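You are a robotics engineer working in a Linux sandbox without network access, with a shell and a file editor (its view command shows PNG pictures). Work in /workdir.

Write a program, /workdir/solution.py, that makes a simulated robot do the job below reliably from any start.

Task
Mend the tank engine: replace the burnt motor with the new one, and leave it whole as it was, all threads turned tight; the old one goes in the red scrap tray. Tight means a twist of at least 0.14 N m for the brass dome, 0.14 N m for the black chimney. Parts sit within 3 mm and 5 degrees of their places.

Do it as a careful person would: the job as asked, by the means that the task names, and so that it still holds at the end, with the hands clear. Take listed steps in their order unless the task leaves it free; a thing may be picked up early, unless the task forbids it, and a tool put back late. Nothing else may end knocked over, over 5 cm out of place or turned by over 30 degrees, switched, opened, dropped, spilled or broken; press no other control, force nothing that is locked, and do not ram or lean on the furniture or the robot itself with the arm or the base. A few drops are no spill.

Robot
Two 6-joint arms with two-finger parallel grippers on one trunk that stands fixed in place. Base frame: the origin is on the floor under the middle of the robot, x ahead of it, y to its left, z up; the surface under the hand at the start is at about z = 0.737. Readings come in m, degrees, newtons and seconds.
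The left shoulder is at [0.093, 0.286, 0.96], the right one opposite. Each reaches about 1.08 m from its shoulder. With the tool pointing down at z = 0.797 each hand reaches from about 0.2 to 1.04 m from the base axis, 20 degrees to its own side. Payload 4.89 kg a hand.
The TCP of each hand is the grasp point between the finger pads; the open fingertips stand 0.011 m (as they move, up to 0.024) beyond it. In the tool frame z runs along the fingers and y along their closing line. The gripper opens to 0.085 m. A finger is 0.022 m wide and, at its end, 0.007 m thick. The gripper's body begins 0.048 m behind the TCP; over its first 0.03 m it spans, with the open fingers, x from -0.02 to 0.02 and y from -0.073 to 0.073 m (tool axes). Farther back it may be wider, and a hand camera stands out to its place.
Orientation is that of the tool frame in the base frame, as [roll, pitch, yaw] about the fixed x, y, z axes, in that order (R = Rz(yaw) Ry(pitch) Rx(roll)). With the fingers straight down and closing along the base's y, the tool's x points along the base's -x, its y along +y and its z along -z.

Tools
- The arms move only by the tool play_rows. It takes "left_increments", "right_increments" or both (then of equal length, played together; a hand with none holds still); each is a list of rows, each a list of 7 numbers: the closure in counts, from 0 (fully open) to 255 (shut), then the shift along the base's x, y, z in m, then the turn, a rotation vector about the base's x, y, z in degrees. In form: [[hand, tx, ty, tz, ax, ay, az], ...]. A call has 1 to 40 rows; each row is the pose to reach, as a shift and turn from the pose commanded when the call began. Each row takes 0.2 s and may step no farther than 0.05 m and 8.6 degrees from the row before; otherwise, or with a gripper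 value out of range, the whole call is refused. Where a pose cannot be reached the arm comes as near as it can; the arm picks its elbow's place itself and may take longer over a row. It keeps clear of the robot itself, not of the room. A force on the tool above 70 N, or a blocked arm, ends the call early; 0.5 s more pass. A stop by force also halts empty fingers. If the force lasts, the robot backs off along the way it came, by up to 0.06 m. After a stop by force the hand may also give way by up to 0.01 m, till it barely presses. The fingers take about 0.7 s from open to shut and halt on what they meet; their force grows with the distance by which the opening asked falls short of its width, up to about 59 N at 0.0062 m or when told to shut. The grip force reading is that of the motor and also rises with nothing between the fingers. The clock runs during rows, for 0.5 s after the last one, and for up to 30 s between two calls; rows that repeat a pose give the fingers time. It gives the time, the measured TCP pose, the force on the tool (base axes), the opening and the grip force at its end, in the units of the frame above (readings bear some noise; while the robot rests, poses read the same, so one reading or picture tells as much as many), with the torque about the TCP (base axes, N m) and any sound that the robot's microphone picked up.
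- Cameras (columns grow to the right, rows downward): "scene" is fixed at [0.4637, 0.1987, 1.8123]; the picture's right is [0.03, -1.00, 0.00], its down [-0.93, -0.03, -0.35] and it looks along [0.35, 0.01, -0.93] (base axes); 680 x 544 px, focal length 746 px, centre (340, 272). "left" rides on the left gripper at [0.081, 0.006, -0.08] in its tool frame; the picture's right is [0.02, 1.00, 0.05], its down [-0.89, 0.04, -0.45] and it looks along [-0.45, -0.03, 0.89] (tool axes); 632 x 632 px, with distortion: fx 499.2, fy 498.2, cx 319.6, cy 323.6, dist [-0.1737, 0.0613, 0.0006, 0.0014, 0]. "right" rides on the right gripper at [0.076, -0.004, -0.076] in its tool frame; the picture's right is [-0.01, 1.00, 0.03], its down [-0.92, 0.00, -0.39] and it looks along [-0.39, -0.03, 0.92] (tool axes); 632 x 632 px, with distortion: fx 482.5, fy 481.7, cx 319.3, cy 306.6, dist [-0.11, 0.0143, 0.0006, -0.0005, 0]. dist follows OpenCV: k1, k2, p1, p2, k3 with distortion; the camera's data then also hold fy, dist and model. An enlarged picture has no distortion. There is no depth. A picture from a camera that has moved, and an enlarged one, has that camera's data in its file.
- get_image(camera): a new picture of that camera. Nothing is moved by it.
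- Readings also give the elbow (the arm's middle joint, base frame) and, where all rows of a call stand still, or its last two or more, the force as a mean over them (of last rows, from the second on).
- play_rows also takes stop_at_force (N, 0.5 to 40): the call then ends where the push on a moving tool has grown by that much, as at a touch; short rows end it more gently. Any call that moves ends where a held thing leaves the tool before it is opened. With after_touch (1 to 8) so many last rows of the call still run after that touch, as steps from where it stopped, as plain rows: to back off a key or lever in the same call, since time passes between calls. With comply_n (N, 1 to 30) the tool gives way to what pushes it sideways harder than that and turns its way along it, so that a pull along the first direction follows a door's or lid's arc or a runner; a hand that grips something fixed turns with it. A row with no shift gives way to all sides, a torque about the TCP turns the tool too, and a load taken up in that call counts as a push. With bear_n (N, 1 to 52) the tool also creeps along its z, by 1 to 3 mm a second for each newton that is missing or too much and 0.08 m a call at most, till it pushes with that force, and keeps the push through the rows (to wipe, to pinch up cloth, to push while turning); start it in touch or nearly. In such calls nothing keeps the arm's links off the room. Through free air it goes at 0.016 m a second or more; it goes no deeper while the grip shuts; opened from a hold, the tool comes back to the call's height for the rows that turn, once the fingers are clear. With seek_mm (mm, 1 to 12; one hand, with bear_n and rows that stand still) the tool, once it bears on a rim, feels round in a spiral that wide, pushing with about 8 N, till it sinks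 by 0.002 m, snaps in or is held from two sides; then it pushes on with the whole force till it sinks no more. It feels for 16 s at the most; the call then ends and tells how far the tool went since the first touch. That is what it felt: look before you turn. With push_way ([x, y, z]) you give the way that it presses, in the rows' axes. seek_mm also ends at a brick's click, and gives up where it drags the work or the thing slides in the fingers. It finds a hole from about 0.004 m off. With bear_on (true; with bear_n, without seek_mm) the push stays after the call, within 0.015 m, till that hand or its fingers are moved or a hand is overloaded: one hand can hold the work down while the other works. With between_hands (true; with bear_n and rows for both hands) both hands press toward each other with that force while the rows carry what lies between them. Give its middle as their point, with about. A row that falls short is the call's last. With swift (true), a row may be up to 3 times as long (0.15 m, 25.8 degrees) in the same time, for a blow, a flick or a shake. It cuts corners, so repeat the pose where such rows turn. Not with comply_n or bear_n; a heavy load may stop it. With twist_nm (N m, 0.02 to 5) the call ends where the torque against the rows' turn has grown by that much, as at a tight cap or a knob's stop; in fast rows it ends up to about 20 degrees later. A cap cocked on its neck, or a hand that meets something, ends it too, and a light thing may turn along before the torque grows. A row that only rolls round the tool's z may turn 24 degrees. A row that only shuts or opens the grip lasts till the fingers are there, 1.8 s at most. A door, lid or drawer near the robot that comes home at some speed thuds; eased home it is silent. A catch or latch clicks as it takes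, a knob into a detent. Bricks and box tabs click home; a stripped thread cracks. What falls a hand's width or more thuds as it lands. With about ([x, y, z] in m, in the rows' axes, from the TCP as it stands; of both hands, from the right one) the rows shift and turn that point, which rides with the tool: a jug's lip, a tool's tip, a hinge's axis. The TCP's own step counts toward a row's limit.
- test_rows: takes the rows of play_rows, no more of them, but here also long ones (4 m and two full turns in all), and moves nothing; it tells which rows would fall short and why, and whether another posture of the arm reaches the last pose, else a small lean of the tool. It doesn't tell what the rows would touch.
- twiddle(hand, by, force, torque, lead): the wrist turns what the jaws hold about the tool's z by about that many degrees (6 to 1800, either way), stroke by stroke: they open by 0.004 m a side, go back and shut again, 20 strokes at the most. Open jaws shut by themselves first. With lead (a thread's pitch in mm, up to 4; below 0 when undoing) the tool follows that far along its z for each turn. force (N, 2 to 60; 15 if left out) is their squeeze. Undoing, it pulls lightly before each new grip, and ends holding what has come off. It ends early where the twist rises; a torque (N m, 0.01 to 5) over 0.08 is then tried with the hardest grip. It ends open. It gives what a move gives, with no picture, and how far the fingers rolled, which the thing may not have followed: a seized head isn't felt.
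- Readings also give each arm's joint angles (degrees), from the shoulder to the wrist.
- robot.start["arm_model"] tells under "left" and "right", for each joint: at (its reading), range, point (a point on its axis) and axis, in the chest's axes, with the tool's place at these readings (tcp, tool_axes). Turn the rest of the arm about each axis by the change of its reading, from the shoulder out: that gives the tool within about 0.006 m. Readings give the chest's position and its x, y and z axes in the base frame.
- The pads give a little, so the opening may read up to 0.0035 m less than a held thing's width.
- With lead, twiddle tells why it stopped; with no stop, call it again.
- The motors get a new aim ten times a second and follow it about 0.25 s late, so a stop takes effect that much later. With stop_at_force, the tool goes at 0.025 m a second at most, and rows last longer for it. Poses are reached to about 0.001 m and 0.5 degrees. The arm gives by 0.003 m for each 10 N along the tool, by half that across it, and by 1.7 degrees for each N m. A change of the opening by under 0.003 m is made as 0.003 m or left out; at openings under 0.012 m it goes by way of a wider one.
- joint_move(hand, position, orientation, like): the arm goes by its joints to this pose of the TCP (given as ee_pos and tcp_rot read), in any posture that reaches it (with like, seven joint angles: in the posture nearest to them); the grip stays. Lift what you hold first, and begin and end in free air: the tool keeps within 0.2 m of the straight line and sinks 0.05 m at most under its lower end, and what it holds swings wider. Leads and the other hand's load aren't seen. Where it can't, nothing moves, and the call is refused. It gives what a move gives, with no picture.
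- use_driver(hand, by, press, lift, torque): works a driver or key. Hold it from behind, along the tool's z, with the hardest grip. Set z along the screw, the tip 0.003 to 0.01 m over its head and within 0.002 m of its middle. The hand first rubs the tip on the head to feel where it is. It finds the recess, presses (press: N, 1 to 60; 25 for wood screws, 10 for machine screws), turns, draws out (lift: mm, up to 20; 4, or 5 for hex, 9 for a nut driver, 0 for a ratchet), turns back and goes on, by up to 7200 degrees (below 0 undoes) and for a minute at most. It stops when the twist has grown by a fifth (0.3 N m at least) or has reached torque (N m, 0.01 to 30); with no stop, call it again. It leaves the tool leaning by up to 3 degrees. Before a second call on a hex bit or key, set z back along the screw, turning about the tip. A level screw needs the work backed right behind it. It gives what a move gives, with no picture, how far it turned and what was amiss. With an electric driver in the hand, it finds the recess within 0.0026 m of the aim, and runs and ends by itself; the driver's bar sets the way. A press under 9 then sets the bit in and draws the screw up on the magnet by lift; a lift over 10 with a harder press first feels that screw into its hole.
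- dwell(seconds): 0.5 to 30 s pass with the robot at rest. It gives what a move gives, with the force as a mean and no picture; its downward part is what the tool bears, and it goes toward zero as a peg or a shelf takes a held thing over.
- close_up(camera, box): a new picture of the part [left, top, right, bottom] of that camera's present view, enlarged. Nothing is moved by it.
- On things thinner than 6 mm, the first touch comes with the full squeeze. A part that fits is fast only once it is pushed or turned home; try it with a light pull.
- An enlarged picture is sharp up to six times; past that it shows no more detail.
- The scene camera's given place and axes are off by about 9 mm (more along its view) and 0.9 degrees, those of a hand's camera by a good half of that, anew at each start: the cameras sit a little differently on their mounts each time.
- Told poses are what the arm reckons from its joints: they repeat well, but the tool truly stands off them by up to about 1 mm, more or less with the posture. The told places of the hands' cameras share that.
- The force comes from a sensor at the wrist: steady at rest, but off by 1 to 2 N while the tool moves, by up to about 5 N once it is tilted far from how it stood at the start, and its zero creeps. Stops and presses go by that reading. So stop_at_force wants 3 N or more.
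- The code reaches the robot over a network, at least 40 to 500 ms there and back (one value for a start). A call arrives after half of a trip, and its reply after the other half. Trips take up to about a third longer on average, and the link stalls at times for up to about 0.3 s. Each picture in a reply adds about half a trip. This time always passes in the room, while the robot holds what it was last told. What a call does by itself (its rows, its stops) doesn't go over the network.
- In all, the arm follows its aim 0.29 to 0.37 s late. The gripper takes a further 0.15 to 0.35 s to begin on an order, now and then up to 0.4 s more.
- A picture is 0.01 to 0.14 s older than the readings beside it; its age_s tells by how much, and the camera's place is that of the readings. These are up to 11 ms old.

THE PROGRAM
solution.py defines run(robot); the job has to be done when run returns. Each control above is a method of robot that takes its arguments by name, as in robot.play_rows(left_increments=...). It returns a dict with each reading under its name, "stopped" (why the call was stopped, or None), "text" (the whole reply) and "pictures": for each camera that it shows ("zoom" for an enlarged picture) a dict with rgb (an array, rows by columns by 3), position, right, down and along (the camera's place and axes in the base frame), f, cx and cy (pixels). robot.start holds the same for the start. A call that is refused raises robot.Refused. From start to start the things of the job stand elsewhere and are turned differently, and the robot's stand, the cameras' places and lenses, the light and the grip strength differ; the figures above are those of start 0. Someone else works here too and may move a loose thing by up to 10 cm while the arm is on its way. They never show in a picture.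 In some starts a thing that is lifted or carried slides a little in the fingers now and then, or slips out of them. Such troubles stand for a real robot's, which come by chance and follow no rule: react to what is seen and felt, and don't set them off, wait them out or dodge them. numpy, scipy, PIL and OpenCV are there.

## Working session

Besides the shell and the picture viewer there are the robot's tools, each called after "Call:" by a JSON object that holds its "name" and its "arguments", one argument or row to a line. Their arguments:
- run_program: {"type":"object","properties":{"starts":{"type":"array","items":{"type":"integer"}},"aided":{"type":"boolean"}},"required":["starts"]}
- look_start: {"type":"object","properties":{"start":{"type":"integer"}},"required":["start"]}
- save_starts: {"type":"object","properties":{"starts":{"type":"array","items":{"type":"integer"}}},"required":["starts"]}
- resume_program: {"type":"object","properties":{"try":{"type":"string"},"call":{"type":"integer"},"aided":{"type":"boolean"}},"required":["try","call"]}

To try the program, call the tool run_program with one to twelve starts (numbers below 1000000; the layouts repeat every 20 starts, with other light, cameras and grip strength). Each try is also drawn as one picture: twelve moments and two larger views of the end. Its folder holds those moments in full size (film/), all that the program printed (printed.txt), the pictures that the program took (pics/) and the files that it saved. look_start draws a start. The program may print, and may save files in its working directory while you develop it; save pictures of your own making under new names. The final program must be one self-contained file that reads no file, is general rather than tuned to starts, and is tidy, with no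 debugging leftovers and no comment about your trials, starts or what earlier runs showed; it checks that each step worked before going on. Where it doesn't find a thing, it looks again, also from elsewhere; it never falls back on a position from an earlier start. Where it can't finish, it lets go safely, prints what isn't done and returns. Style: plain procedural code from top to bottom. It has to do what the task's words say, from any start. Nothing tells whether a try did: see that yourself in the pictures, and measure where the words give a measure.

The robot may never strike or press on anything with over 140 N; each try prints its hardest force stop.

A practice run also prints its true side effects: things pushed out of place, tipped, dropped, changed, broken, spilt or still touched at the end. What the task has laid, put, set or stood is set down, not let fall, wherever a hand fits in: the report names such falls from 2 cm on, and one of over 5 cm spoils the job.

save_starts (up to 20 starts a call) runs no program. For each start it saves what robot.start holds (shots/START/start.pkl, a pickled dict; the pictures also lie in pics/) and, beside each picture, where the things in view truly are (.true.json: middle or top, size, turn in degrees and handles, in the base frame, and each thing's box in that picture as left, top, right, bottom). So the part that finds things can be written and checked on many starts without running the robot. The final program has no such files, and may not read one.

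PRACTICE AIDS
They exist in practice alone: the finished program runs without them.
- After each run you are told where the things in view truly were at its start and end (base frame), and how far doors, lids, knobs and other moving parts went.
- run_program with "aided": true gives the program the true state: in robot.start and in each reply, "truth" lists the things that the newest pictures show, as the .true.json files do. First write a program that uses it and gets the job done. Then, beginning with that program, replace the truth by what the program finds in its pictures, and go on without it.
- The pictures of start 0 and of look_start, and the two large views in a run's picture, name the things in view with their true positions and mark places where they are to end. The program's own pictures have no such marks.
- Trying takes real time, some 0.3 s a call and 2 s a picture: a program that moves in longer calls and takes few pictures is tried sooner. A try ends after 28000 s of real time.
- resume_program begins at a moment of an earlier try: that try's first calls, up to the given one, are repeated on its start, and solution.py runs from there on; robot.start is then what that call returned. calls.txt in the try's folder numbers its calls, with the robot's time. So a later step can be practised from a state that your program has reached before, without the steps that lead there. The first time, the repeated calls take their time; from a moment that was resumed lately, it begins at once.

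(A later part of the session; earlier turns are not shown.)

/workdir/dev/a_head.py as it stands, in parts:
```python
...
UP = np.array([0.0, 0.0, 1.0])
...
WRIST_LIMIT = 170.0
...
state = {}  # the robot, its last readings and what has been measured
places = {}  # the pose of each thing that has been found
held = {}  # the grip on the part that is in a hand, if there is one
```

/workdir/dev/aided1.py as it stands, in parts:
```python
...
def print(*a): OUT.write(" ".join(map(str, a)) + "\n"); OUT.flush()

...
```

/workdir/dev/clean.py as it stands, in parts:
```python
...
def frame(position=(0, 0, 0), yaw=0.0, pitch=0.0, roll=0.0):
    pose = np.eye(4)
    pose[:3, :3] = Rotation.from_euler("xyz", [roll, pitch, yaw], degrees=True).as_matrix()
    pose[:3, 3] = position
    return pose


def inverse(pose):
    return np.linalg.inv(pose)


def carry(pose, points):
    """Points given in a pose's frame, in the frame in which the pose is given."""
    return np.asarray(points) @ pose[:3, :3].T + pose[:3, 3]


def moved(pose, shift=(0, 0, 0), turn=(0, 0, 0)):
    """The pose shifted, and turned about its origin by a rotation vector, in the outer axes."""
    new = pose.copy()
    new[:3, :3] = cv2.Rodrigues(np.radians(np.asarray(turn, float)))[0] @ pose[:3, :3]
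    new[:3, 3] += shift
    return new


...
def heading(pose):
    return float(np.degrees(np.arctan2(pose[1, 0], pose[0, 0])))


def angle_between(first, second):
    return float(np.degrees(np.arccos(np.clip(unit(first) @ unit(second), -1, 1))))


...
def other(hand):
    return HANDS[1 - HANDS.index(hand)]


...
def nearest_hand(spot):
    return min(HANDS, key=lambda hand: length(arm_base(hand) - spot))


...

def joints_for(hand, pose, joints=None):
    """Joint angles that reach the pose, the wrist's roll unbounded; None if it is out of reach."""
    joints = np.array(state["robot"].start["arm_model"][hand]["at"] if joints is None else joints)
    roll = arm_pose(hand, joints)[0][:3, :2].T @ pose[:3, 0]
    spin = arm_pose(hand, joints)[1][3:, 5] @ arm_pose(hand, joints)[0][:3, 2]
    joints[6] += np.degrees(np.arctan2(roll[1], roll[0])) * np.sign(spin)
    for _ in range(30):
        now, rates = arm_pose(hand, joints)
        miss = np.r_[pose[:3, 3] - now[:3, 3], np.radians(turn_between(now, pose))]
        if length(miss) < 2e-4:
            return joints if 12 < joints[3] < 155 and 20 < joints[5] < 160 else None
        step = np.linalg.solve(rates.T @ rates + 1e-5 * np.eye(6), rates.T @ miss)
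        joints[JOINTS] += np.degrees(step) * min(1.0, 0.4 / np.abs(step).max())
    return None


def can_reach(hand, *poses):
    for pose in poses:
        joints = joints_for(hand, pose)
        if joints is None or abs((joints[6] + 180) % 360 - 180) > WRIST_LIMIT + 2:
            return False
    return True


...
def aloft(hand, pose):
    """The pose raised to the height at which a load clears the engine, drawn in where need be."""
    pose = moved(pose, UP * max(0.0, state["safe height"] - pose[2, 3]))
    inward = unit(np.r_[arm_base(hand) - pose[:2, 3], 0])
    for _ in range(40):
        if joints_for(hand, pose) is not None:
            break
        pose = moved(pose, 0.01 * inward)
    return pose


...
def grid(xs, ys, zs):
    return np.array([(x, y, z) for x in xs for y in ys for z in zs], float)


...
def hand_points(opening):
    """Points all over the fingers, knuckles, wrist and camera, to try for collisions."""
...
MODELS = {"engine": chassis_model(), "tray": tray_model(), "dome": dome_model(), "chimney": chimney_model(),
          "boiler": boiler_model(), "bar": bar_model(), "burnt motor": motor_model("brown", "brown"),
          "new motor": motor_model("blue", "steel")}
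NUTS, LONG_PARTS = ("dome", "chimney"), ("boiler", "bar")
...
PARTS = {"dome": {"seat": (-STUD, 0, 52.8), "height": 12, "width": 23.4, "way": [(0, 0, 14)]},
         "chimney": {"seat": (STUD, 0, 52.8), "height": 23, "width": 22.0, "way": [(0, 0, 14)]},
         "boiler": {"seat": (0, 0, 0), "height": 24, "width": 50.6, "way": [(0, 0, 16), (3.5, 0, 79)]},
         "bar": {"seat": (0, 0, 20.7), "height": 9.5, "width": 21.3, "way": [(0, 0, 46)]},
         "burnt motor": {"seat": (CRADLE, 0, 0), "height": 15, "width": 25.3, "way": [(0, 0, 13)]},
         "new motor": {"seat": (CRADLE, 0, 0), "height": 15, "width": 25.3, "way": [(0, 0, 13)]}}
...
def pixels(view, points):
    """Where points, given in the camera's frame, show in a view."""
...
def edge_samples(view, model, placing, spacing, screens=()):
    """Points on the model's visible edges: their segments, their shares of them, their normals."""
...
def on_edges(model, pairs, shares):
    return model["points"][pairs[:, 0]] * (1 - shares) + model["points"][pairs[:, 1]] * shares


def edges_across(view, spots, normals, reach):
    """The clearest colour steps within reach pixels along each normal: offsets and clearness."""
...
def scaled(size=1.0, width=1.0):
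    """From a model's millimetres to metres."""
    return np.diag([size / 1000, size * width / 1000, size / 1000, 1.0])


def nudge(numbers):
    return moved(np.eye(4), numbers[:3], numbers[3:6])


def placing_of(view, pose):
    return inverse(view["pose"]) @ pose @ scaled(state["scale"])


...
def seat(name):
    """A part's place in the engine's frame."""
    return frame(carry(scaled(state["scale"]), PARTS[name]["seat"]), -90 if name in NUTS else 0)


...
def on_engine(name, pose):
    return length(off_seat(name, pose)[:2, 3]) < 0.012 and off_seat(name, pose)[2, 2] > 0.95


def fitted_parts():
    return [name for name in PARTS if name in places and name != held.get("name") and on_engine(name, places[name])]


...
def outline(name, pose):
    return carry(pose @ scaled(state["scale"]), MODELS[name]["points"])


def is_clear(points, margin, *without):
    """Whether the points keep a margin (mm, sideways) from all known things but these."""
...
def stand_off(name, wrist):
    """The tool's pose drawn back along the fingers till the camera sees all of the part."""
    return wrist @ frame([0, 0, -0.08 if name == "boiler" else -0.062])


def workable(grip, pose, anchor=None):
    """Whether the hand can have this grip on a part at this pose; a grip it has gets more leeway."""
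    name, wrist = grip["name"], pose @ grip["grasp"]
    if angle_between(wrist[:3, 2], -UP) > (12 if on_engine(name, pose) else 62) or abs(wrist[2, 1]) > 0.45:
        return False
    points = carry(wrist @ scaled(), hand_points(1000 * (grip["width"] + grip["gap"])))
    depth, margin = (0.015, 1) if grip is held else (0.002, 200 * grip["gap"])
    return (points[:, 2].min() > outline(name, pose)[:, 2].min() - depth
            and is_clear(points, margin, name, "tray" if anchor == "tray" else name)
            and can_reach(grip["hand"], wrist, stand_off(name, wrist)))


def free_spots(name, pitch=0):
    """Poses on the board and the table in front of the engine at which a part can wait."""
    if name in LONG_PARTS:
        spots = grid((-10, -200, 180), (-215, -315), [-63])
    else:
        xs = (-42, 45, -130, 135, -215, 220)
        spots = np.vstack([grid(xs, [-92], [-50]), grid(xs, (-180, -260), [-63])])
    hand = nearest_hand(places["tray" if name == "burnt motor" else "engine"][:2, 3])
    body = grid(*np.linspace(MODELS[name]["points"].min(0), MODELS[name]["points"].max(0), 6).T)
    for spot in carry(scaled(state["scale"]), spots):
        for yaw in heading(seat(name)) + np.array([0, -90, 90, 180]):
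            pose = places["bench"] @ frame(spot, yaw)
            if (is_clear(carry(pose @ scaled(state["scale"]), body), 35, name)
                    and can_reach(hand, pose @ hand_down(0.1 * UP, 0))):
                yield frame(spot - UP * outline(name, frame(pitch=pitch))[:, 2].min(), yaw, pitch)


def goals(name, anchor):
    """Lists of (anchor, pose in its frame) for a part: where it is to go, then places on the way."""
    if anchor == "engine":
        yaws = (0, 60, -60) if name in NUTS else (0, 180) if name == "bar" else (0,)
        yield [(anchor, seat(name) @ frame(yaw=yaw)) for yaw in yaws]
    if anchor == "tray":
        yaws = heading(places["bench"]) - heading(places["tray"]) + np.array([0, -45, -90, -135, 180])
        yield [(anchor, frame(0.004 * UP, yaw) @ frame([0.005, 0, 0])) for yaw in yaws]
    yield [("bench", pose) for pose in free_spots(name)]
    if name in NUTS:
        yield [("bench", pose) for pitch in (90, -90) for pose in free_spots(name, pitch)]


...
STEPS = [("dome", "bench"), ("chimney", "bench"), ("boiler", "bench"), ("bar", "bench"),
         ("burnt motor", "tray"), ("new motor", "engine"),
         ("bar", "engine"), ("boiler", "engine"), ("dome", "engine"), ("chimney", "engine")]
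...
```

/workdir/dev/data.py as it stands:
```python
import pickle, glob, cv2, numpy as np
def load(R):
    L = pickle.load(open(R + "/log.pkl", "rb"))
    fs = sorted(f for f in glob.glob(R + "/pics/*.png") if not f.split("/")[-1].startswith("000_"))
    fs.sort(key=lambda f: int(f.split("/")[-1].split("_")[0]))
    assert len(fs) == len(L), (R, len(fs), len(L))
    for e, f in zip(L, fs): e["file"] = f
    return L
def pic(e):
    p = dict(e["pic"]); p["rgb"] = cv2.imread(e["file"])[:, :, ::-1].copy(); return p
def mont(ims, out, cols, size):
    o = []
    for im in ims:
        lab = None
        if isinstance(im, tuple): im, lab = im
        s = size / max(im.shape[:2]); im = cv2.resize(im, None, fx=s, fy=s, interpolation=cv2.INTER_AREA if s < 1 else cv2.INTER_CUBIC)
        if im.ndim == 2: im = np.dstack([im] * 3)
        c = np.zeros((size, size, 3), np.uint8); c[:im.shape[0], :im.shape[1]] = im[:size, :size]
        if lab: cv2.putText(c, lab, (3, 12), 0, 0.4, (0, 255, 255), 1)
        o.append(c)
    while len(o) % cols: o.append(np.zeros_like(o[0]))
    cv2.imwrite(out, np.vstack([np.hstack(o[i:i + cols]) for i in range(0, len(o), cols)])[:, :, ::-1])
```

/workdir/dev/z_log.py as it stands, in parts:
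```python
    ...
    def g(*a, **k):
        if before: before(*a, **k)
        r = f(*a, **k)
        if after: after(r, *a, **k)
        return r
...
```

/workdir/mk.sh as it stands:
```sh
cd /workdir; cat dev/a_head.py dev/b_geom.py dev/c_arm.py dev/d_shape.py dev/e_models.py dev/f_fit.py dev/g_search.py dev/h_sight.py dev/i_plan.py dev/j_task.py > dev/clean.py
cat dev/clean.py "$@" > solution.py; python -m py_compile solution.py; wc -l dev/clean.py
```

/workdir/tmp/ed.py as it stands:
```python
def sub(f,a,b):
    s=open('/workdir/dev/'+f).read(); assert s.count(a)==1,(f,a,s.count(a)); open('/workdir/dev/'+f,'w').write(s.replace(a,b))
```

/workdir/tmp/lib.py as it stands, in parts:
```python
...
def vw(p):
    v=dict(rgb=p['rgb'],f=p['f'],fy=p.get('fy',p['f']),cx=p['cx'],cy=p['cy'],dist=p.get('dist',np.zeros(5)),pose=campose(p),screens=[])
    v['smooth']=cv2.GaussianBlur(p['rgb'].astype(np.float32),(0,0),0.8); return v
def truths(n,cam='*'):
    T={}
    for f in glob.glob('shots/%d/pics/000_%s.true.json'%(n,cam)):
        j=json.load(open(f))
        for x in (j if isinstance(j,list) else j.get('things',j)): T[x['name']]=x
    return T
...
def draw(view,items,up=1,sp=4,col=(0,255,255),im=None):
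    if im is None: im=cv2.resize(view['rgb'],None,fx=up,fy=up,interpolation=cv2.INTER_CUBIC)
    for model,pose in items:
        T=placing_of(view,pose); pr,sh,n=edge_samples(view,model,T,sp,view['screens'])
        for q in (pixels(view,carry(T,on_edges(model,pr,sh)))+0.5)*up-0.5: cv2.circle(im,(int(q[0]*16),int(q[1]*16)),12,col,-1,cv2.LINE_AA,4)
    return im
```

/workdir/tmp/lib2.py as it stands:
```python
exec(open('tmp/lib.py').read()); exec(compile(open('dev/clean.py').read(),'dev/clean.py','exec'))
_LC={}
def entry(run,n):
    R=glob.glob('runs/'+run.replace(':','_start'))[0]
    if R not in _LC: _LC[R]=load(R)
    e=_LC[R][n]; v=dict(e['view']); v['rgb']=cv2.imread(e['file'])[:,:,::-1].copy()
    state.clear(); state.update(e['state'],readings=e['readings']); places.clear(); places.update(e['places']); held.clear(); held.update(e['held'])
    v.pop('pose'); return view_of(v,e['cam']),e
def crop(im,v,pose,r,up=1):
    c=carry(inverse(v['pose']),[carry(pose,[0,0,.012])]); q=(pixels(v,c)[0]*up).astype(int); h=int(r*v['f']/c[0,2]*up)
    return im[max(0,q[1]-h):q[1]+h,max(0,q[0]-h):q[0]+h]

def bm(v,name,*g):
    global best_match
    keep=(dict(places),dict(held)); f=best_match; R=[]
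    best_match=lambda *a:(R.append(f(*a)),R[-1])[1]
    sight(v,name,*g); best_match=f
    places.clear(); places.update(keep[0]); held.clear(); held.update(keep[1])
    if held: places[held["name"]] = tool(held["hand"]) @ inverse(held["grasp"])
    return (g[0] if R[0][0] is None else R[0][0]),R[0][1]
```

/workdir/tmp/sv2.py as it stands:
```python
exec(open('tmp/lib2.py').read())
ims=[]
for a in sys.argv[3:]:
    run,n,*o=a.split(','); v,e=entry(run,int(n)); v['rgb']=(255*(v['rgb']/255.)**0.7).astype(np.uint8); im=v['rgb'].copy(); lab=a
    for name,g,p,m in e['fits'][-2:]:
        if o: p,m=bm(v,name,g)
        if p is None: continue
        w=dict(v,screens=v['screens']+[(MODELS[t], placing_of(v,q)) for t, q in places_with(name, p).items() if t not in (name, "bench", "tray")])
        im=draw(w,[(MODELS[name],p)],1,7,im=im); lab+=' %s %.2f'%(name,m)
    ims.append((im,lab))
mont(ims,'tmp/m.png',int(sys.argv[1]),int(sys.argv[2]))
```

```bash
cd /workdir && python dev/summ.py 016 8; grep -A22 "BRING ('burnt" runs/016_start62/out.txt | sed 's/  */ /g' | cut -c1-120; grep "FOUND tray" runs/016_start62/out.txt runs/012_start42/out.txt; grep -A12 "BRING ('burnt" runs/012_start42/out.txt | grep "grip\|lower"
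```

```text
016_start49 639.0 twist 0.3 0.23 seat 0.6 0.7 0.8 0.5  
016_start50 649.4 twist 0.3 0.36 seat 0.8 0.9 0.6 0.3 1.5  
      144.3 checked (0.1 -0.3 0.4 -0.1 t1.1) False
      215.0 checked (-0.7 0.3 0.2 0.6 t1.1) False
      334.4 bar>eng FIND bar
      340.6 FOUND bar (426.3 41.7 727.6 103.5 t3.4) 6s m1.0
      bar>eng 340.6 take False
      bar>eng 358.3 v46 bar match 0.83 d (-0.0 0.7 4.7 0.4 t2.0)
      537.7 checked (-1.0 -0.6 0.0 0.1 t1.1) False
      chimn>eng 553.2 v70 chimney match 0.94 d (-0.1 -2.4 1.0 -0.9 t4.4) HELD
016_start53 682.8 twist 0.33 0.25 seat 0.5 0.4 0.2 0.5 1.1  
      burnt>tra 288.6 is_at burnt motor tray False (-169.3 1.6 4.5 -114.1 t0.3)
      burnt>tra 311.7 v36 burnt motor match 0.37 d (13.2 -2.4 17.4 0.2 t4.0)
      311.7 burnt>tra FIND burnt motor
      317.3 FOUND burnt motor (742.9 130.6 753.2 -93.8 t0.1) 6s m0.98
      burnt>tra 317.3 take False
016_start60 586.5 twist 0.28 0.3 seat 0.9 0.7 1.0 0.2 0.5  
      chimn>eng 581.3 v64 chimney match 0.68 d (-0.3 -0.3 -0.5 0.0 t0.4)
016_start61 614.3 twist 0.34 0.28 seat 1.1 0.7 1.0 0.2 0.7  
016_start62 595.2 twist  seat   
      burnt>tra 295.1 v36 burnt motor match 0.40 d (23.3 -1.9 27.8 -0.2 t1.6)
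      295.1 burnt>tra FIND burnt motor
      300.4 FOUND burnt motor (757.7 -4.5 747.1 -102.5 t0.2) 5s m0.93
      burnt>tra 300.4 take False
016_start63 666.1 twist 0.39 0.28 seat 0.5 0.4 0.2 0.8  
      dome>eng 431.6 TEXT right {} [ 0.9 0.5 -0.2] stopped in row 4 (right hand): the held thing left the tool; the commanded pose is now the measured one
      431.6 dome>eng FIND dome
      435.3 FOUND dome (684.9 -106.1 758.9 172.5 t0.2) 4s m0.97
      dome>eng 435.3 is_at dome engine False (88.5 -2.8 -99.0 1.1 t0.2)
016_start64 574.9 twist 0.22 0.29 seat 0.4 0.3 0.5 0.1 1.1  
016_start65 636.1 twist 0.26 0.29 seat 0.4 0.6 0.3 0.4 0.7  
      boile>ben 252.1 v27 boiler match 0.86 d (-2.1 0.2 -7.9 0.1 t0.4)
      burnt>tra 293.8 TEXT right {} [ 0.1 -0.7 -0.3] heard: thud / stopped in row 4 (right hand): the held thing left the tool; the commanded pose is now the measured one
      293.8 burnt>tra FIND burnt motor
      299.2 FOUND burnt motor (731.6 -27.0 757.6 -99.0 t0.4) 5s m0.94
      burnt>tra 299.2 lower down (-217.3 -93.0 -50.5 0.0 t0.0) False {}
016_start66 615.0 twist 0.34 0.3 seat 0.2 0.3 1.3 0.1 1.1  
      boile>ben 228.5 v27 boiler match 0.66 d (-1.0 -0.0 -1.4 0.1 t0.2)
      boile>eng 365.2 v51 boiler match 0.65 d (-0.2 -0.2 -0.1 -0.0 t0.0)
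      dome>eng 417.0 TEXT left {} [-0.1 -0.8 -0.5] stopped in row 3 (left hand): the held thing left the tool; the commanded pose is now the measured one
      417.0 dome>eng FIND dome
      421.3 FOUND dome (659.2 41.4 757.8 179.8 t0.1) 4s m0.94
      dome>eng 421.3 take False
      dome>eng 449.7 v66 engine match 0.78 d (0.1 0.3 0.3 -0.1 t0.1)
      527.2 checked (-0.0 -0.6 -0.7 -0.5 t0.7) False
016_start67 737.4 twist 0.4 0.36 seat 0.5 1.1 0.2 0.7  
      dome>eng 494.5 v52 engine match 0.78 d (-0.2 0.1 -0.0 -0.1 t0.2)
016_start75 750.7 twist 0.2 0.27 seat 0.8 0.9 0.7 0.6 0.4  
      172.8 checked (-0.0 -0.8 -0.2 -0.3 t0.7) False
      boile>eng 444.5 v48 boiler match 0.90 d (1.9 0.3 -4.7 -0.2 t3.5) HELD
      dome>eng 500.2 v54 engine match 0.78 d (0.1 0.8 0.5 0.4 t0.1)
 250.1 BRING ('burnt motor', 'tray')
 250.1 grip right (0.0 0.0 31.9 | yaw 0.0 tilt 0.0) 0.02
 254.0 v30 engine match 0.91 (830.9 -164.3 797.2 | yaw -100.6 tilt 0.1) d (0.1 -0.2 -0.1 | yaw -0.0 tilt 0.1) 
 254.0 v31 burnt motor match 0.95 (830.5 -166.3 797.3 | yaw -100.6 tilt 0.1) d (0.0 -0.1 0.1 | yaw 0.0 tilt 0.0) 
 262.2 take True
 269.5 lower down (-211.3 -90.4 -49.1 | yaw 0.0 tilt 0.0) True short 0.6
 272.4 v32 burnt motor match 0.99 (783.7 58.7 748.3 | yaw -101.1 tilt 0.2) d (-0.2 1.3 -0.1 | yaw 0.0 tilt 0.1) 
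 272.4 is_at burnt motor tray False (37.8 175.9 3.4 | yaw 135.5 tilt 0.4)
 286.5 checked (-1.1 0.4 0.1 | yaw 0.5 tilt 0.1) False
 286.5 grip left (4.4 0.0 31.3 | yaw 0.0 tilt 15.0) 0.02
 295.1 v36 burnt motor match 0.40 (777.3 36.1 776.0 | yaw -101.3 tilt 1.6) d (23.3 -1.9 27.8 | yaw -0.2 tilt 1.6) 
 295.1 FIND ('burnt motor', array([0.78369484, 0.05868276]))
 300.4 v37 burnt motor match 0.40 (783.6 51.9 752.3 | yaw -100.4 tilt 0.2) d (6.7 1.3 4.0 | yaw 0.7 tilt 0.0) 
 300.4 v37 burnt motor match 0.90 (758.4 -5.6 744.7 | yaw -102.8 tilt 0.1) d (0.1 -1.3 2.7 | yaw 2.2 tilt 0.1) 
 300.4 v37 burnt motor match 0.84 (758.8 -5.9 743.5 | yaw 76.4 tilt 0.0) d (-0.3 0.8 1.5 | yaw 1.4 tilt 0.0) 
 300.4 v37 burnt motor match 0.63 (862.1 -20.7 743.2 | yaw -101.6 tilt 0.0) d (0.2 -1.1 1.1 | yaw 3.4 tilt 0.0) 
 300.4 v37 burnt motor match 0.63 (870.8 -22.5 745.2 | yaw -98.9 tilt 0.0) d (0.2 0.1 3.2 | yaw -1.4 tilt 0.0) 
 300.4 v37 burnt motor match 0.51 (835.3 -37.8 743.7 | yaw 68.5 tilt 0.0) d (1.2 -0.2 1.6 | yaw 1.0 tilt 0.0) 
 300.4 v37 burnt motor match 0.44 (834.1 -38.4 741.9 | yaw -119.9 tilt 0.0) d (-0.8 0.6 -0.1 | yaw 0.1 tilt 0.0) 
 300.4 v37 burnt motor match 0.90 (765.8 -7.4 757.3 | yaw -105.0 tilt 90.0) d (0.4 2.6 1.3 | yaw 2.5 tilt 0.0) 
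 300.4 v37 burnt motor match 0.79 (746.5 -2.3 756.7 | yaw 75.0 tilt 90.0) d (-0.2 2.0 -2.7 | yaw -2.6 tilt 0.0) 
 300.4 v37 burnt motor match 0.55 (869.7 -22.9 755.3 | yaw -105.0 tilt 90.0) d (0.8 0.6 0.8 | yaw 1.6 tilt 0.0) 
 300.4 v37 burnt motor match 0.79 (857.7 -19.4 754.9 | yaw 75.0 tilt 90.0) d (-1.8 0.2 -0.6 | yaw -4.2 tilt 0.0) 
runs/016_start62/out.txt:  46.5   FOUND tray (951.3 124.1 744.8 | yaw 123.5 tilt 0.2)
runs/012_start42/out.txt:  50.6   FOUND tray (950.4 121.9 744.7 | yaw 123.4 tilt 0.1)
 255.5   grip right (0.0 0.0 31.9 | yaw 0.0 tilt 0.0) 0.02
 279.3   lower bench (-211.4 -90.4 -49.2 | yaw 0.0 tilt 0.0) True short 0.8
 282.7   grip left (4.4 0.0 31.3 | yaw 0.0 tilt 15.0) 0.02
 312.1   lower tray (-0.0 5.0 4.0 | yaw 90.5 tilt 0.0) True short 2.3
```

```bash
cd /workdir && grep -A400 "BRING ('burnt" runs/016_start62/out.txt | grep "grip\|lower" | sed 's/  */ /g' | cut -c1-100 | head -12; cat tmp/t3.py; python - <<'E'
import pickle
st=pickle.load(open('shots/2/start.pkl','rb')); m=st['arm_model']['left']; print(m['range'],m['point'][0],m['at'])
E
```

```text
 250.1 grip right (0.0 0.0 31.9 | yaw 0.0 tilt 0.0) 0.02
 269.5 lower down (-211.3 -90.4 -49.1 | yaw 0.0 tilt 0.0) True short 0.6
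 286.5 grip left (4.4 0.0 31.3 | yaw 0.0 tilt 15.0) 0.02
 317.8 grip left (-9.8 0.0 28.8 | yaw 180.0 tilt 35.0) 0.02
 340.8 lower down (-127.7 -90.4 -49.1 | yaw 0.0 tilt 0.0) True short 1.5
 360.0 grip left (-9.8 0.0 28.8 | yaw 180.0 tilt 35.0) 0.02
 382.2 lower down (-127.7 -90.4 -49.1 | yaw 0.0 tilt 0.0) True short 1.2
 401.2 grip left (-9.8 0.0 28.8 | yaw 180.0 tilt 35.0) 0.02
 423.9 lower down (-127.7 -90.4 -49.1 | yaw 0.0 tilt 0.0) True short 1.7
 443.2 grip left (-9.8 0.0 28.8 | yaw 180.0 tilt 35.0) 0.008
 464.1 lower down (-127.7 -90.4 -49.1 | yaw 0.0 tilt 0.0) True short 1.4
 483.3 grip left (-9.8 0.0 28.8 | yaw 180.0 tilt 35.0) 0.02
# planner dry run on all layouts
import pickle,glob,json,time,sys
exec(open('tmp/lib.py').read()); exec(compile(open('dev/clean.py').read(),'dev/clean.py','exec'))
for n in range(20):
    class Rb: start=pickle.load(open('shots/%d/start.pkl'%n,'rb'))
    T={**truths(n+20),**truths(n)}
    for R in glob.glob('runs/0[01][09]_start%d'%n):
        for e in load(R):
            for x in e['truth']: T.setdefault(x['name'],x)
    s=T['saddle tank boiler']['size'][0]/.151; state.update(robot=Rb,readings=Rb.start,scale=s); places.clear()
    f=lambda k:frame([*T[k]['centre'][:2],T[k]['foot_top_z'][0]],T[k]['yaw'])
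    E=f('saddle tank boiler')@frame([.0085,0,0]); places.update(engine=E,bench=E); places.update({k:E@seat(k) for k in PARTS}); places['new motor']=f('new motor')@frame([.0055,0,0])
    places['tray']=f('red scrap tray') if 'red scrap tray' in T else frame(T['engine scrap']['top'],T['engine scrap']['yaw'])
    o='%2d'%n; t=time.time()
    for name,a in STEPS:
        o+=' | '+name[:3]
        for k in range(4):
            g=choose_grip(name,a); w,p=next((w,p) for op in goals(name,a) for w,p in op if workable(g,places[w]@p,w)); G=g['grasp']@FINGERS_DOWN
            o+=' %s%s%s%s'%(g['hand'][0].upper(),'y%.0f'%heading(G) if abs(heading(G))>1 else '','p%.0f'%angle_between(G[:3,2],UP) if G[2,2]<.99 else '','!' if g['gap']<.01 else '')+('(%.0f,%.0f,%.0f)'%(*p[:2,3]*100,heading(p)) if w=='bench' and 'motor' in name else '')
            places[name]=places[w]@p
            if w==a: break
    print(o,'%.0fs'%(time.time()-t),flush=True)
[[-170.0, 170.0], [-95.0, 112.0], [0.0, 0.0], [2.0, 164.0], [-66.0, 273.0], [-170.0, 170.0], [-175.0, 175.0]] [0.06, 0.42, 0.0] [17.58, 8.7, 0.01, 88.88, 97.6, 90.0, 17.61]
```

```bash
cd /workdir && python - <<'E'
exec(open('tmp/ed.py').read())
sub('c_arm.py','''def can_reach(hand, *poses):
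    for pose in poses:
        joints = joints_for(hand, pose)
        if joints is None or abs((joints[6] + 180) % 360 - 180) > WRIST_LIMIT + 2:
            return False
    return True
''','''def can_reach(hand, *poses, spare=0):
    """Whether the hand reaches these poses, with so many degrees to spare in its joints."""
    for pose in poses:
        joints = joints_for(hand, pose, spare=spare)
        if joints is None or abs((joints[6] + 180) % 360 - 180) > WRIST_LIMIT + 4 - spare / 4:
            return False
    return True
''')
sub('c_arm.py','def joints_for(hand, pose, joints=None):','def joints_for(hand, pose, joints=None, spare=0):')
sub('c_arm.py','return joints if 12 < joints[3] < 155 and 20 < joints[5] < 160 else None','return joints if abs(joints[3] - 85) < 73 - spare and abs(joints[5] - 90) < 75 - spare else None')
sub('c_arm.py','''        if joints_for(hand, pose) is not None:''','''        if joints_for(hand, pose, spare=4) is not None:''')
s=open('dev/i_plan.py').read()
a=s.index("def workable"); b=s.index("def free_spots")
s=s[:a]+'''def grips(name, gap):
    """All ways to hold a part, with the fingers opening by gap more than its width."""
    first = nearest_hand(places["engine"][:2, 3])
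    return [{"name": name, "hand": hand, "grasp": grasp, "width": width, "gap": gap}
            for grasp, width in grasps(name) for hand in (first, other(first))]


def workable(grip, pose, anchor=None):
    """Whether the hand can have this grip on a part at this pose; a grip it has gets more leeway."""
    name, wrist = grip["name"], pose @ grip["grasp"]
    depth, margin, spare = (0.015, 1, 2) if grip is held else (0.002, 200 * grip["gap"], 12)
    if angle_between(wrist[:3, 2], -UP) > (14 if on_engine(name, pose) else 65) - spare / 4:
        return False
    points = carry(wrist @ scaled(), hand_points(1000 * (grip["width"] + grip["gap"])))
    return (abs(wrist[2, 1]) < 0.45 and points[:, 2].min() > outline(name, pose)[:, 2].min() - depth
            and is_clear(points, margin, name, "tray" if anchor == "tray" else name)
            and can_reach(grip["hand"], wrist, stand_off(name, wrist), moved(wrist, 0.04 * UP), spare=spare))


def serves(grip, options):
    return any(workable(grip, places[anchor] @ pose, anchor) for anchor, pose in options)


'''+s[b:]
a=s.index("def goals")
s=s[:a]+'''def final_poses(name, anchor):
    if anchor == "engine":
        yaws = (0, 60, -60) if name in NUTS else (0, 180) if name == "bar" else (0,)
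        return [seat(name) @ frame(yaw=yaw) for yaw in yaws]
    yaws = heading(places["bench"]) - heading(places["tray"]) + np.array([0, -45, 45, -90, 90, -135, 135, 180])
    return [frame(0.004 * UP, yaw) @ frame([0.005, 0, 0]) for yaw in yaws]


def goals(name, anchor):
    """Lists of (anchor, pose in its frame) for a part: its goal, spots that lead there, any spots."""
    options = [] if anchor == "bench" else [(anchor, pose) for pose in final_poses(name, anchor)]
    yield options
    onward = [grip for grip in grips(name, GAPS[0]) if serves(grip, options)]
    spots = [("bench", pose) for pose in free_spots(name)]
    yield [spot for spot in spots if any(serves(grip, [spot]) for grip in onward)]
    yield spots
    if name in NUTS:
        yield [("bench", pose) for pitch in (90, -90) for pose in free_spots(name, pitch)]


def choose_grip(name, anchor):
    """A grip that can take a part from where it is to its goal, or else nearer to it; None if none can."""
    for gap in GAPS:
        possible = [grip for grip in grips(name, gap) if workable(grip, places[name])]
        for options in goals(name, anchor):
            for grip in possible:
                if serves(grip, options):
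                    return grip
    return None
'''
open('dev/i_plan.py','w').write(s)
sub('a_head.py','TIGHT =','GAPS = (0.02, 0.008)  # by how much the fingers open wider than a part: with room, and in a tight spot\nTIGHT =')
E
sh mk.sh dev/z_log.py
cat > tmp/t18.py <<'E'
# planner Monte Carlo with moved things and noisy grasps
import pickle,glob,json,time,sys
exec(open('tmp/lib.py').read()); exec(compile(open('dev/clean.py').read(),'dev/clean.py','exec'))
from multiprocessing import Pool
def one(n):
    rng=np.random.default_rng(n+int(sys.argv[1]))
    class Rb: start=pickle.load(open('shots/%d/start.pkl'%n,'rb'))
    T={**truths(n+20),**truths(n)}
    for R in glob.glob('runs/0[01][09]_start%d'%n):
        for e in load(R):
            for x in e['truth']: T.setdefault(x['name'],x)
    s=T['saddle tank boiler']['size'][0]/.151; state.update(robot=Rb,readings=Rb.start,scale=s); o='%2d'%n; tm=0
    f=lambda k:frame([*T[k]['centre'][:2],T[k]['foot_top_z'][0]],T[k]['yaw'])
    def shove(name):
        for _ in range(50):
            a=rng.uniform(0,6.28); d=rng.uniform(.04,.1); p=moved(places[name],[d*np.cos(a),d*np.sin(a),0],rng.uniform(-10,10)*UP)
            body = grid(*np.linspace(MODELS[name]["points"].min(0), MODELS[name]["points"].max(0), 8).T)
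            if is_clear(carry(p@scaled(s),body),15,name) and p[0,3]<0.98: places[name]=p; return
    for rep in range(int(sys.argv[2])):
        places.clear(); E=f('saddle tank boiler')@frame([.0085,0,0]); places.update(engine=E,bench=E); places.update({k:E@seat(k) for k in PARTS}); places['new motor']=f('new motor')@frame([.0055,0,0])
        places['tray']=f('red scrap tray') if 'red scrap tray' in T else frame(T['engine scrap']['top'],T['engine scrap']['yaw'])
        if rep%2: shove('tray')
        for name,a in STEPS:
            w=None
            for k in range(6):
                if rep and k<2 and name not in fitted_parts() and rng.random()<.6: shove(name)
                t=time.time(); g=choose_grip(name,a); tm=max(tm,time.time()-t)
                if g is None: w='nogrip'; break
                held.update(g); held['grasp']=g['grasp']@nudge(rng.normal(0,1,6)*[.001,.0003,.001,.5,.5,.5])
                w,p=next(((w,p) for op in goals(name,a) for w,p in op if workable(held,places[w]@p,w)),('noplace',None)); held.clear()
                if p is None: break
                places[name]=places[w]@p
                if w==a: break
            if w!=a: o+=' FAIL %s>%s %s %s;'%(name,a,w,((inverse(E)@places[name])[:2,3]*1000).round()); break
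            if k>1 or k and not rep: o+=' %s%d'%(name[:3],k)
    return o+' max %.1fs'%tm
with Pool(2) as P: print('\n'.join(P.map(one,range(20),1)))
E
time python tmp/t18.py 0 7; python tmp/sv2.py 3 632 016:66,27 016:66,51 016:65,27 016:50,46 016:75,48 016:75,54; grep -B1 "v27 boiler" runs/016_start65/out.txt | cut -c1-130
```

```text
1311 dev/clean.py
 0 max 0.5s
 1 max 0.8s
 2 bur1 max 1.3s
 3 bur1 max 1.2s
 4 FAIL bar>engine nogrip [   6. -275.]; max 0.4s
 5 bur1 max 1.2s
 6 max 0.4s
 7 max 0.7s
 8 max 0.4s
 9 max 0.8s
10 max 0.4s
11 max 0.4s
12 bur1 FAIL bar>engine nogrip [  34. -263.]; max 1.1s
13 bur1 FAIL new motor>engine nogrip [135. -10.]; FAIL burnt motor>tray nogrip [-115.  -84.]; max 1.6s
14 bur1 max 1.2s
15 max 0.7s
16 max 0.8s
17 bur1 max 1.1s
18 max 0.4s
19 FAIL chimney>bench nogrip [40.  0.]; FAIL chimney>bench nogrip [40.  0.]; FAIL chimney>bench nogrip [40.  0.]; FAIL chimney>bench nogrip [40.  0.]; FAIL chimney>bench nogrip [40.  0.]; FAIL chimney>bench nogrip [40.  0.]; FAIL chimney>bench nogrip [40.  0.]; max 0.9s
 248.6   lower down (-10.1 -217.3 -63.7 | yaw 0.0 tilt 0.0) True short 7.9
 252.1     v27 boiler match 0.86 (564.9 -193.1 744.1 | yaw -104.9 tilt 0.2) d (-2.1 0.2 -7.9 | yaw 0.1 tilt 0.4) 
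real	3m10.023s
user	6m9.292s
sys	0m0.111s
```

View /workdir/tmp/m.png

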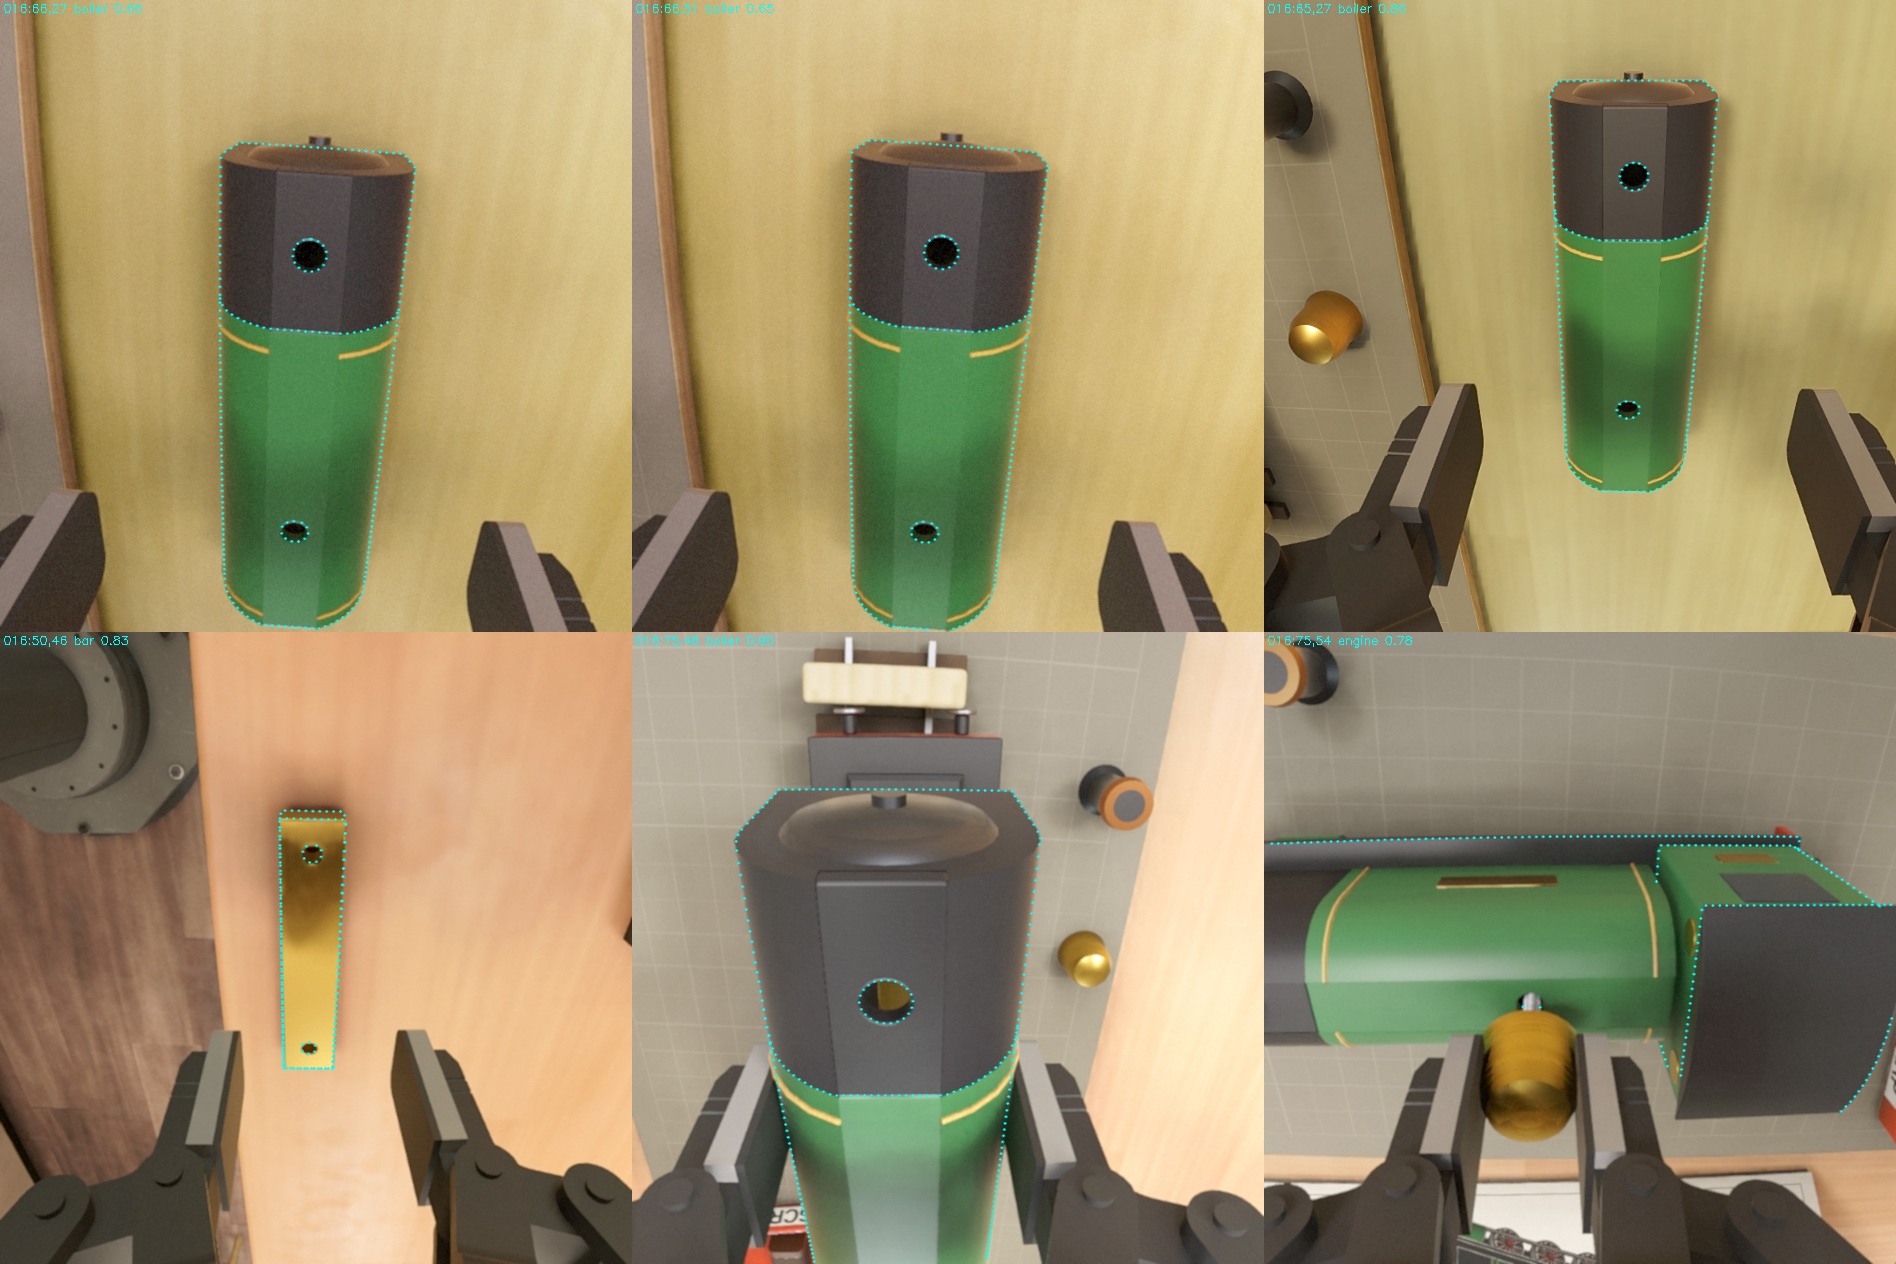

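```bash
cd /workdir && cat > tmp/t19.py <<'E'
exec(open('tmp/lib2.py').read())
rows=[]
for R in sorted(glob.glob('runs/016*')):
    run=R[5:].replace('_start',':'); L=load(R)
    for n,e in enumerate(L):
        if len(e['fits'])==1 and e['fits'][0][0]=='boiler' and not e['held']:
            v,e=entry(run,n); name,g,p,m=e['fits'][0]; T=placing_of(v,p); M=MODELS[name]
            pr,sh,nr=edge_samples(v,M,T,5,v['screens']); P=on_edges(M,pr,sh); C=carry(T,P); sp=pixels(v,C); f,c=edges_across(v,sp,nr,4)
            o='%s %d %.2f s%.3f'%(run,n,m,state['scale'])
            out=np.sign(((sp-sp.mean(0))*nr).sum(1))
            for lab,k in(('L',(P[:,1]>23)&(abs(P[:,0]+10)<65)),('R',(P[:,1]<-23)&(abs(P[:,0]+10)<65)),('front',P[:,0]>61),('rear',P[:,0]<-83),('mid',abs(P[:,0]-22.55)<.01)):
                if k.any(): o+=' | %s %.1fpx c%.2f'%(lab,np.median((f[:,0]*out)[k]),np.median(c[k,0]))
            print(o); break
E
python tmp/t19.py
cat > tmp/t20.py <<'E'
exec(open('tmp/lib.py').read()); exec(compile(open('dev/clean.py').read(),'dev/clean.py','exec'))
ims=[]
for n in range(20):
    st=pickle.load(open('shots/%d/start.pkl'%n,'rb')); v=vw(st['pictures']['scene']); T={**truths(n+20),**truths(n)}
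    for R in glob.glob('runs/0[01][09]_start%d'%n):
        for e in load(R):
            for x in e['truth']: T.setdefault(x['name'],x)
    f=lambda k:frame([*T[k]['centre'][:2],T[k]['foot_top_z'][0]],T[k]['yaw']); E=f('saddle tank boiler')@frame([.0085,0,0]); state['scale']=s=T['saddle tank boiler']['size'][0]/.151
    im=draw(v,[(MODELS['boiler'],E@frame(np.array(q)*s/1000)) for q in grid((-10,-200,180),(-215,-315),[-63])],1,2)
    c=pixels(v,carry(inverse(v['pose']),[carry(E,[0,-.2,-.06])]))[0].astype(int); im=cv2.copyMakeBorder(im,300,300,300,300,cv2.BORDER_CONSTANT)
    ims.append((im[c[1]+70:c[1]+530,c[0]+70:c[0]+530],str(n)))
mont(ims,'tmp/m.png',7,270)
E
python tmp/t20.py
```

```text
016:49 27 0.78 s0.985 | L -0.4px c0.80 | R -0.7px c0.79 | front 0.4px c0.82 | rear 0.4px c0.90 | mid -0.0px c0.81
016:50 27 0.85 s0.970 | L -0.7px c0.78 | R -0.9px c0.78 | front 0.2px c0.79 | rear 0.5px c0.87 | mid -0.1px c0.78
016:53 27 0.89 s0.986 | L -0.4px c0.74 | R -0.9px c0.72 | front 0.2px c0.75 | rear 0.2px c0.89 | mid -0.0px c0.74
016:60 27 0.81 s1.026 | L -0.3px c0.85 | R -1.1px c0.75 | front 0.5px c0.84 | rear 0.3px c0.91 | mid -0.1px c0.81
016:61 27 0.77 s0.984 | L -0.3px c0.80 | R -1.8px c0.71 | front 0.3px c0.81 | rear 0.2px c0.90 | mid 0.0px c0.74
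016:62 27 0.85 s0.983 | L -0.4px c0.81 | R -1.1px c0.78 | front 0.4px c0.81 | rear 0.2px c0.91 | mid -0.1px c0.79
016:63 27 0.83 s0.954 | L -0.6px c0.79 | R -1.1px c0.75 | front 0.3px c0.81 | rear 0.3px c0.90 | mid -0.1px c0.77
016:64 27 0.91 s0.994 | L -0.3px c0.87 | R -0.3px c0.87 | front 0.4px c0.87 | rear 0.2px c0.92 | mid -0.0px c0.84
016:65 27 0.86 s1.011 | L -0.2px c0.78 | R -2.3px c0.71 | front 0.4px c0.80 | rear -0.1px c0.88 | mid -0.1px c0.79
016:66 27 0.66 s1.004 | L -0.8px c0.70 | R -2.3px c0.69 | front 0.3px c0.74 | rear -0.1px c0.86 | mid -0.3px c0.76
016:67 27 0.74 s1.021 | L -0.3px c0.77 | R -1.3px c0.72 | front 0.1px c0.78 | rear 0.2px c0.87 | mid -0.1px c0.80
016:75 27 0.75 s0.956 | L -1.0px c0.79 | R -1.3px c0.76 | front 0.4px c0.80 | rear 0.4px c0.88 | mid -0.1px c0.79
```

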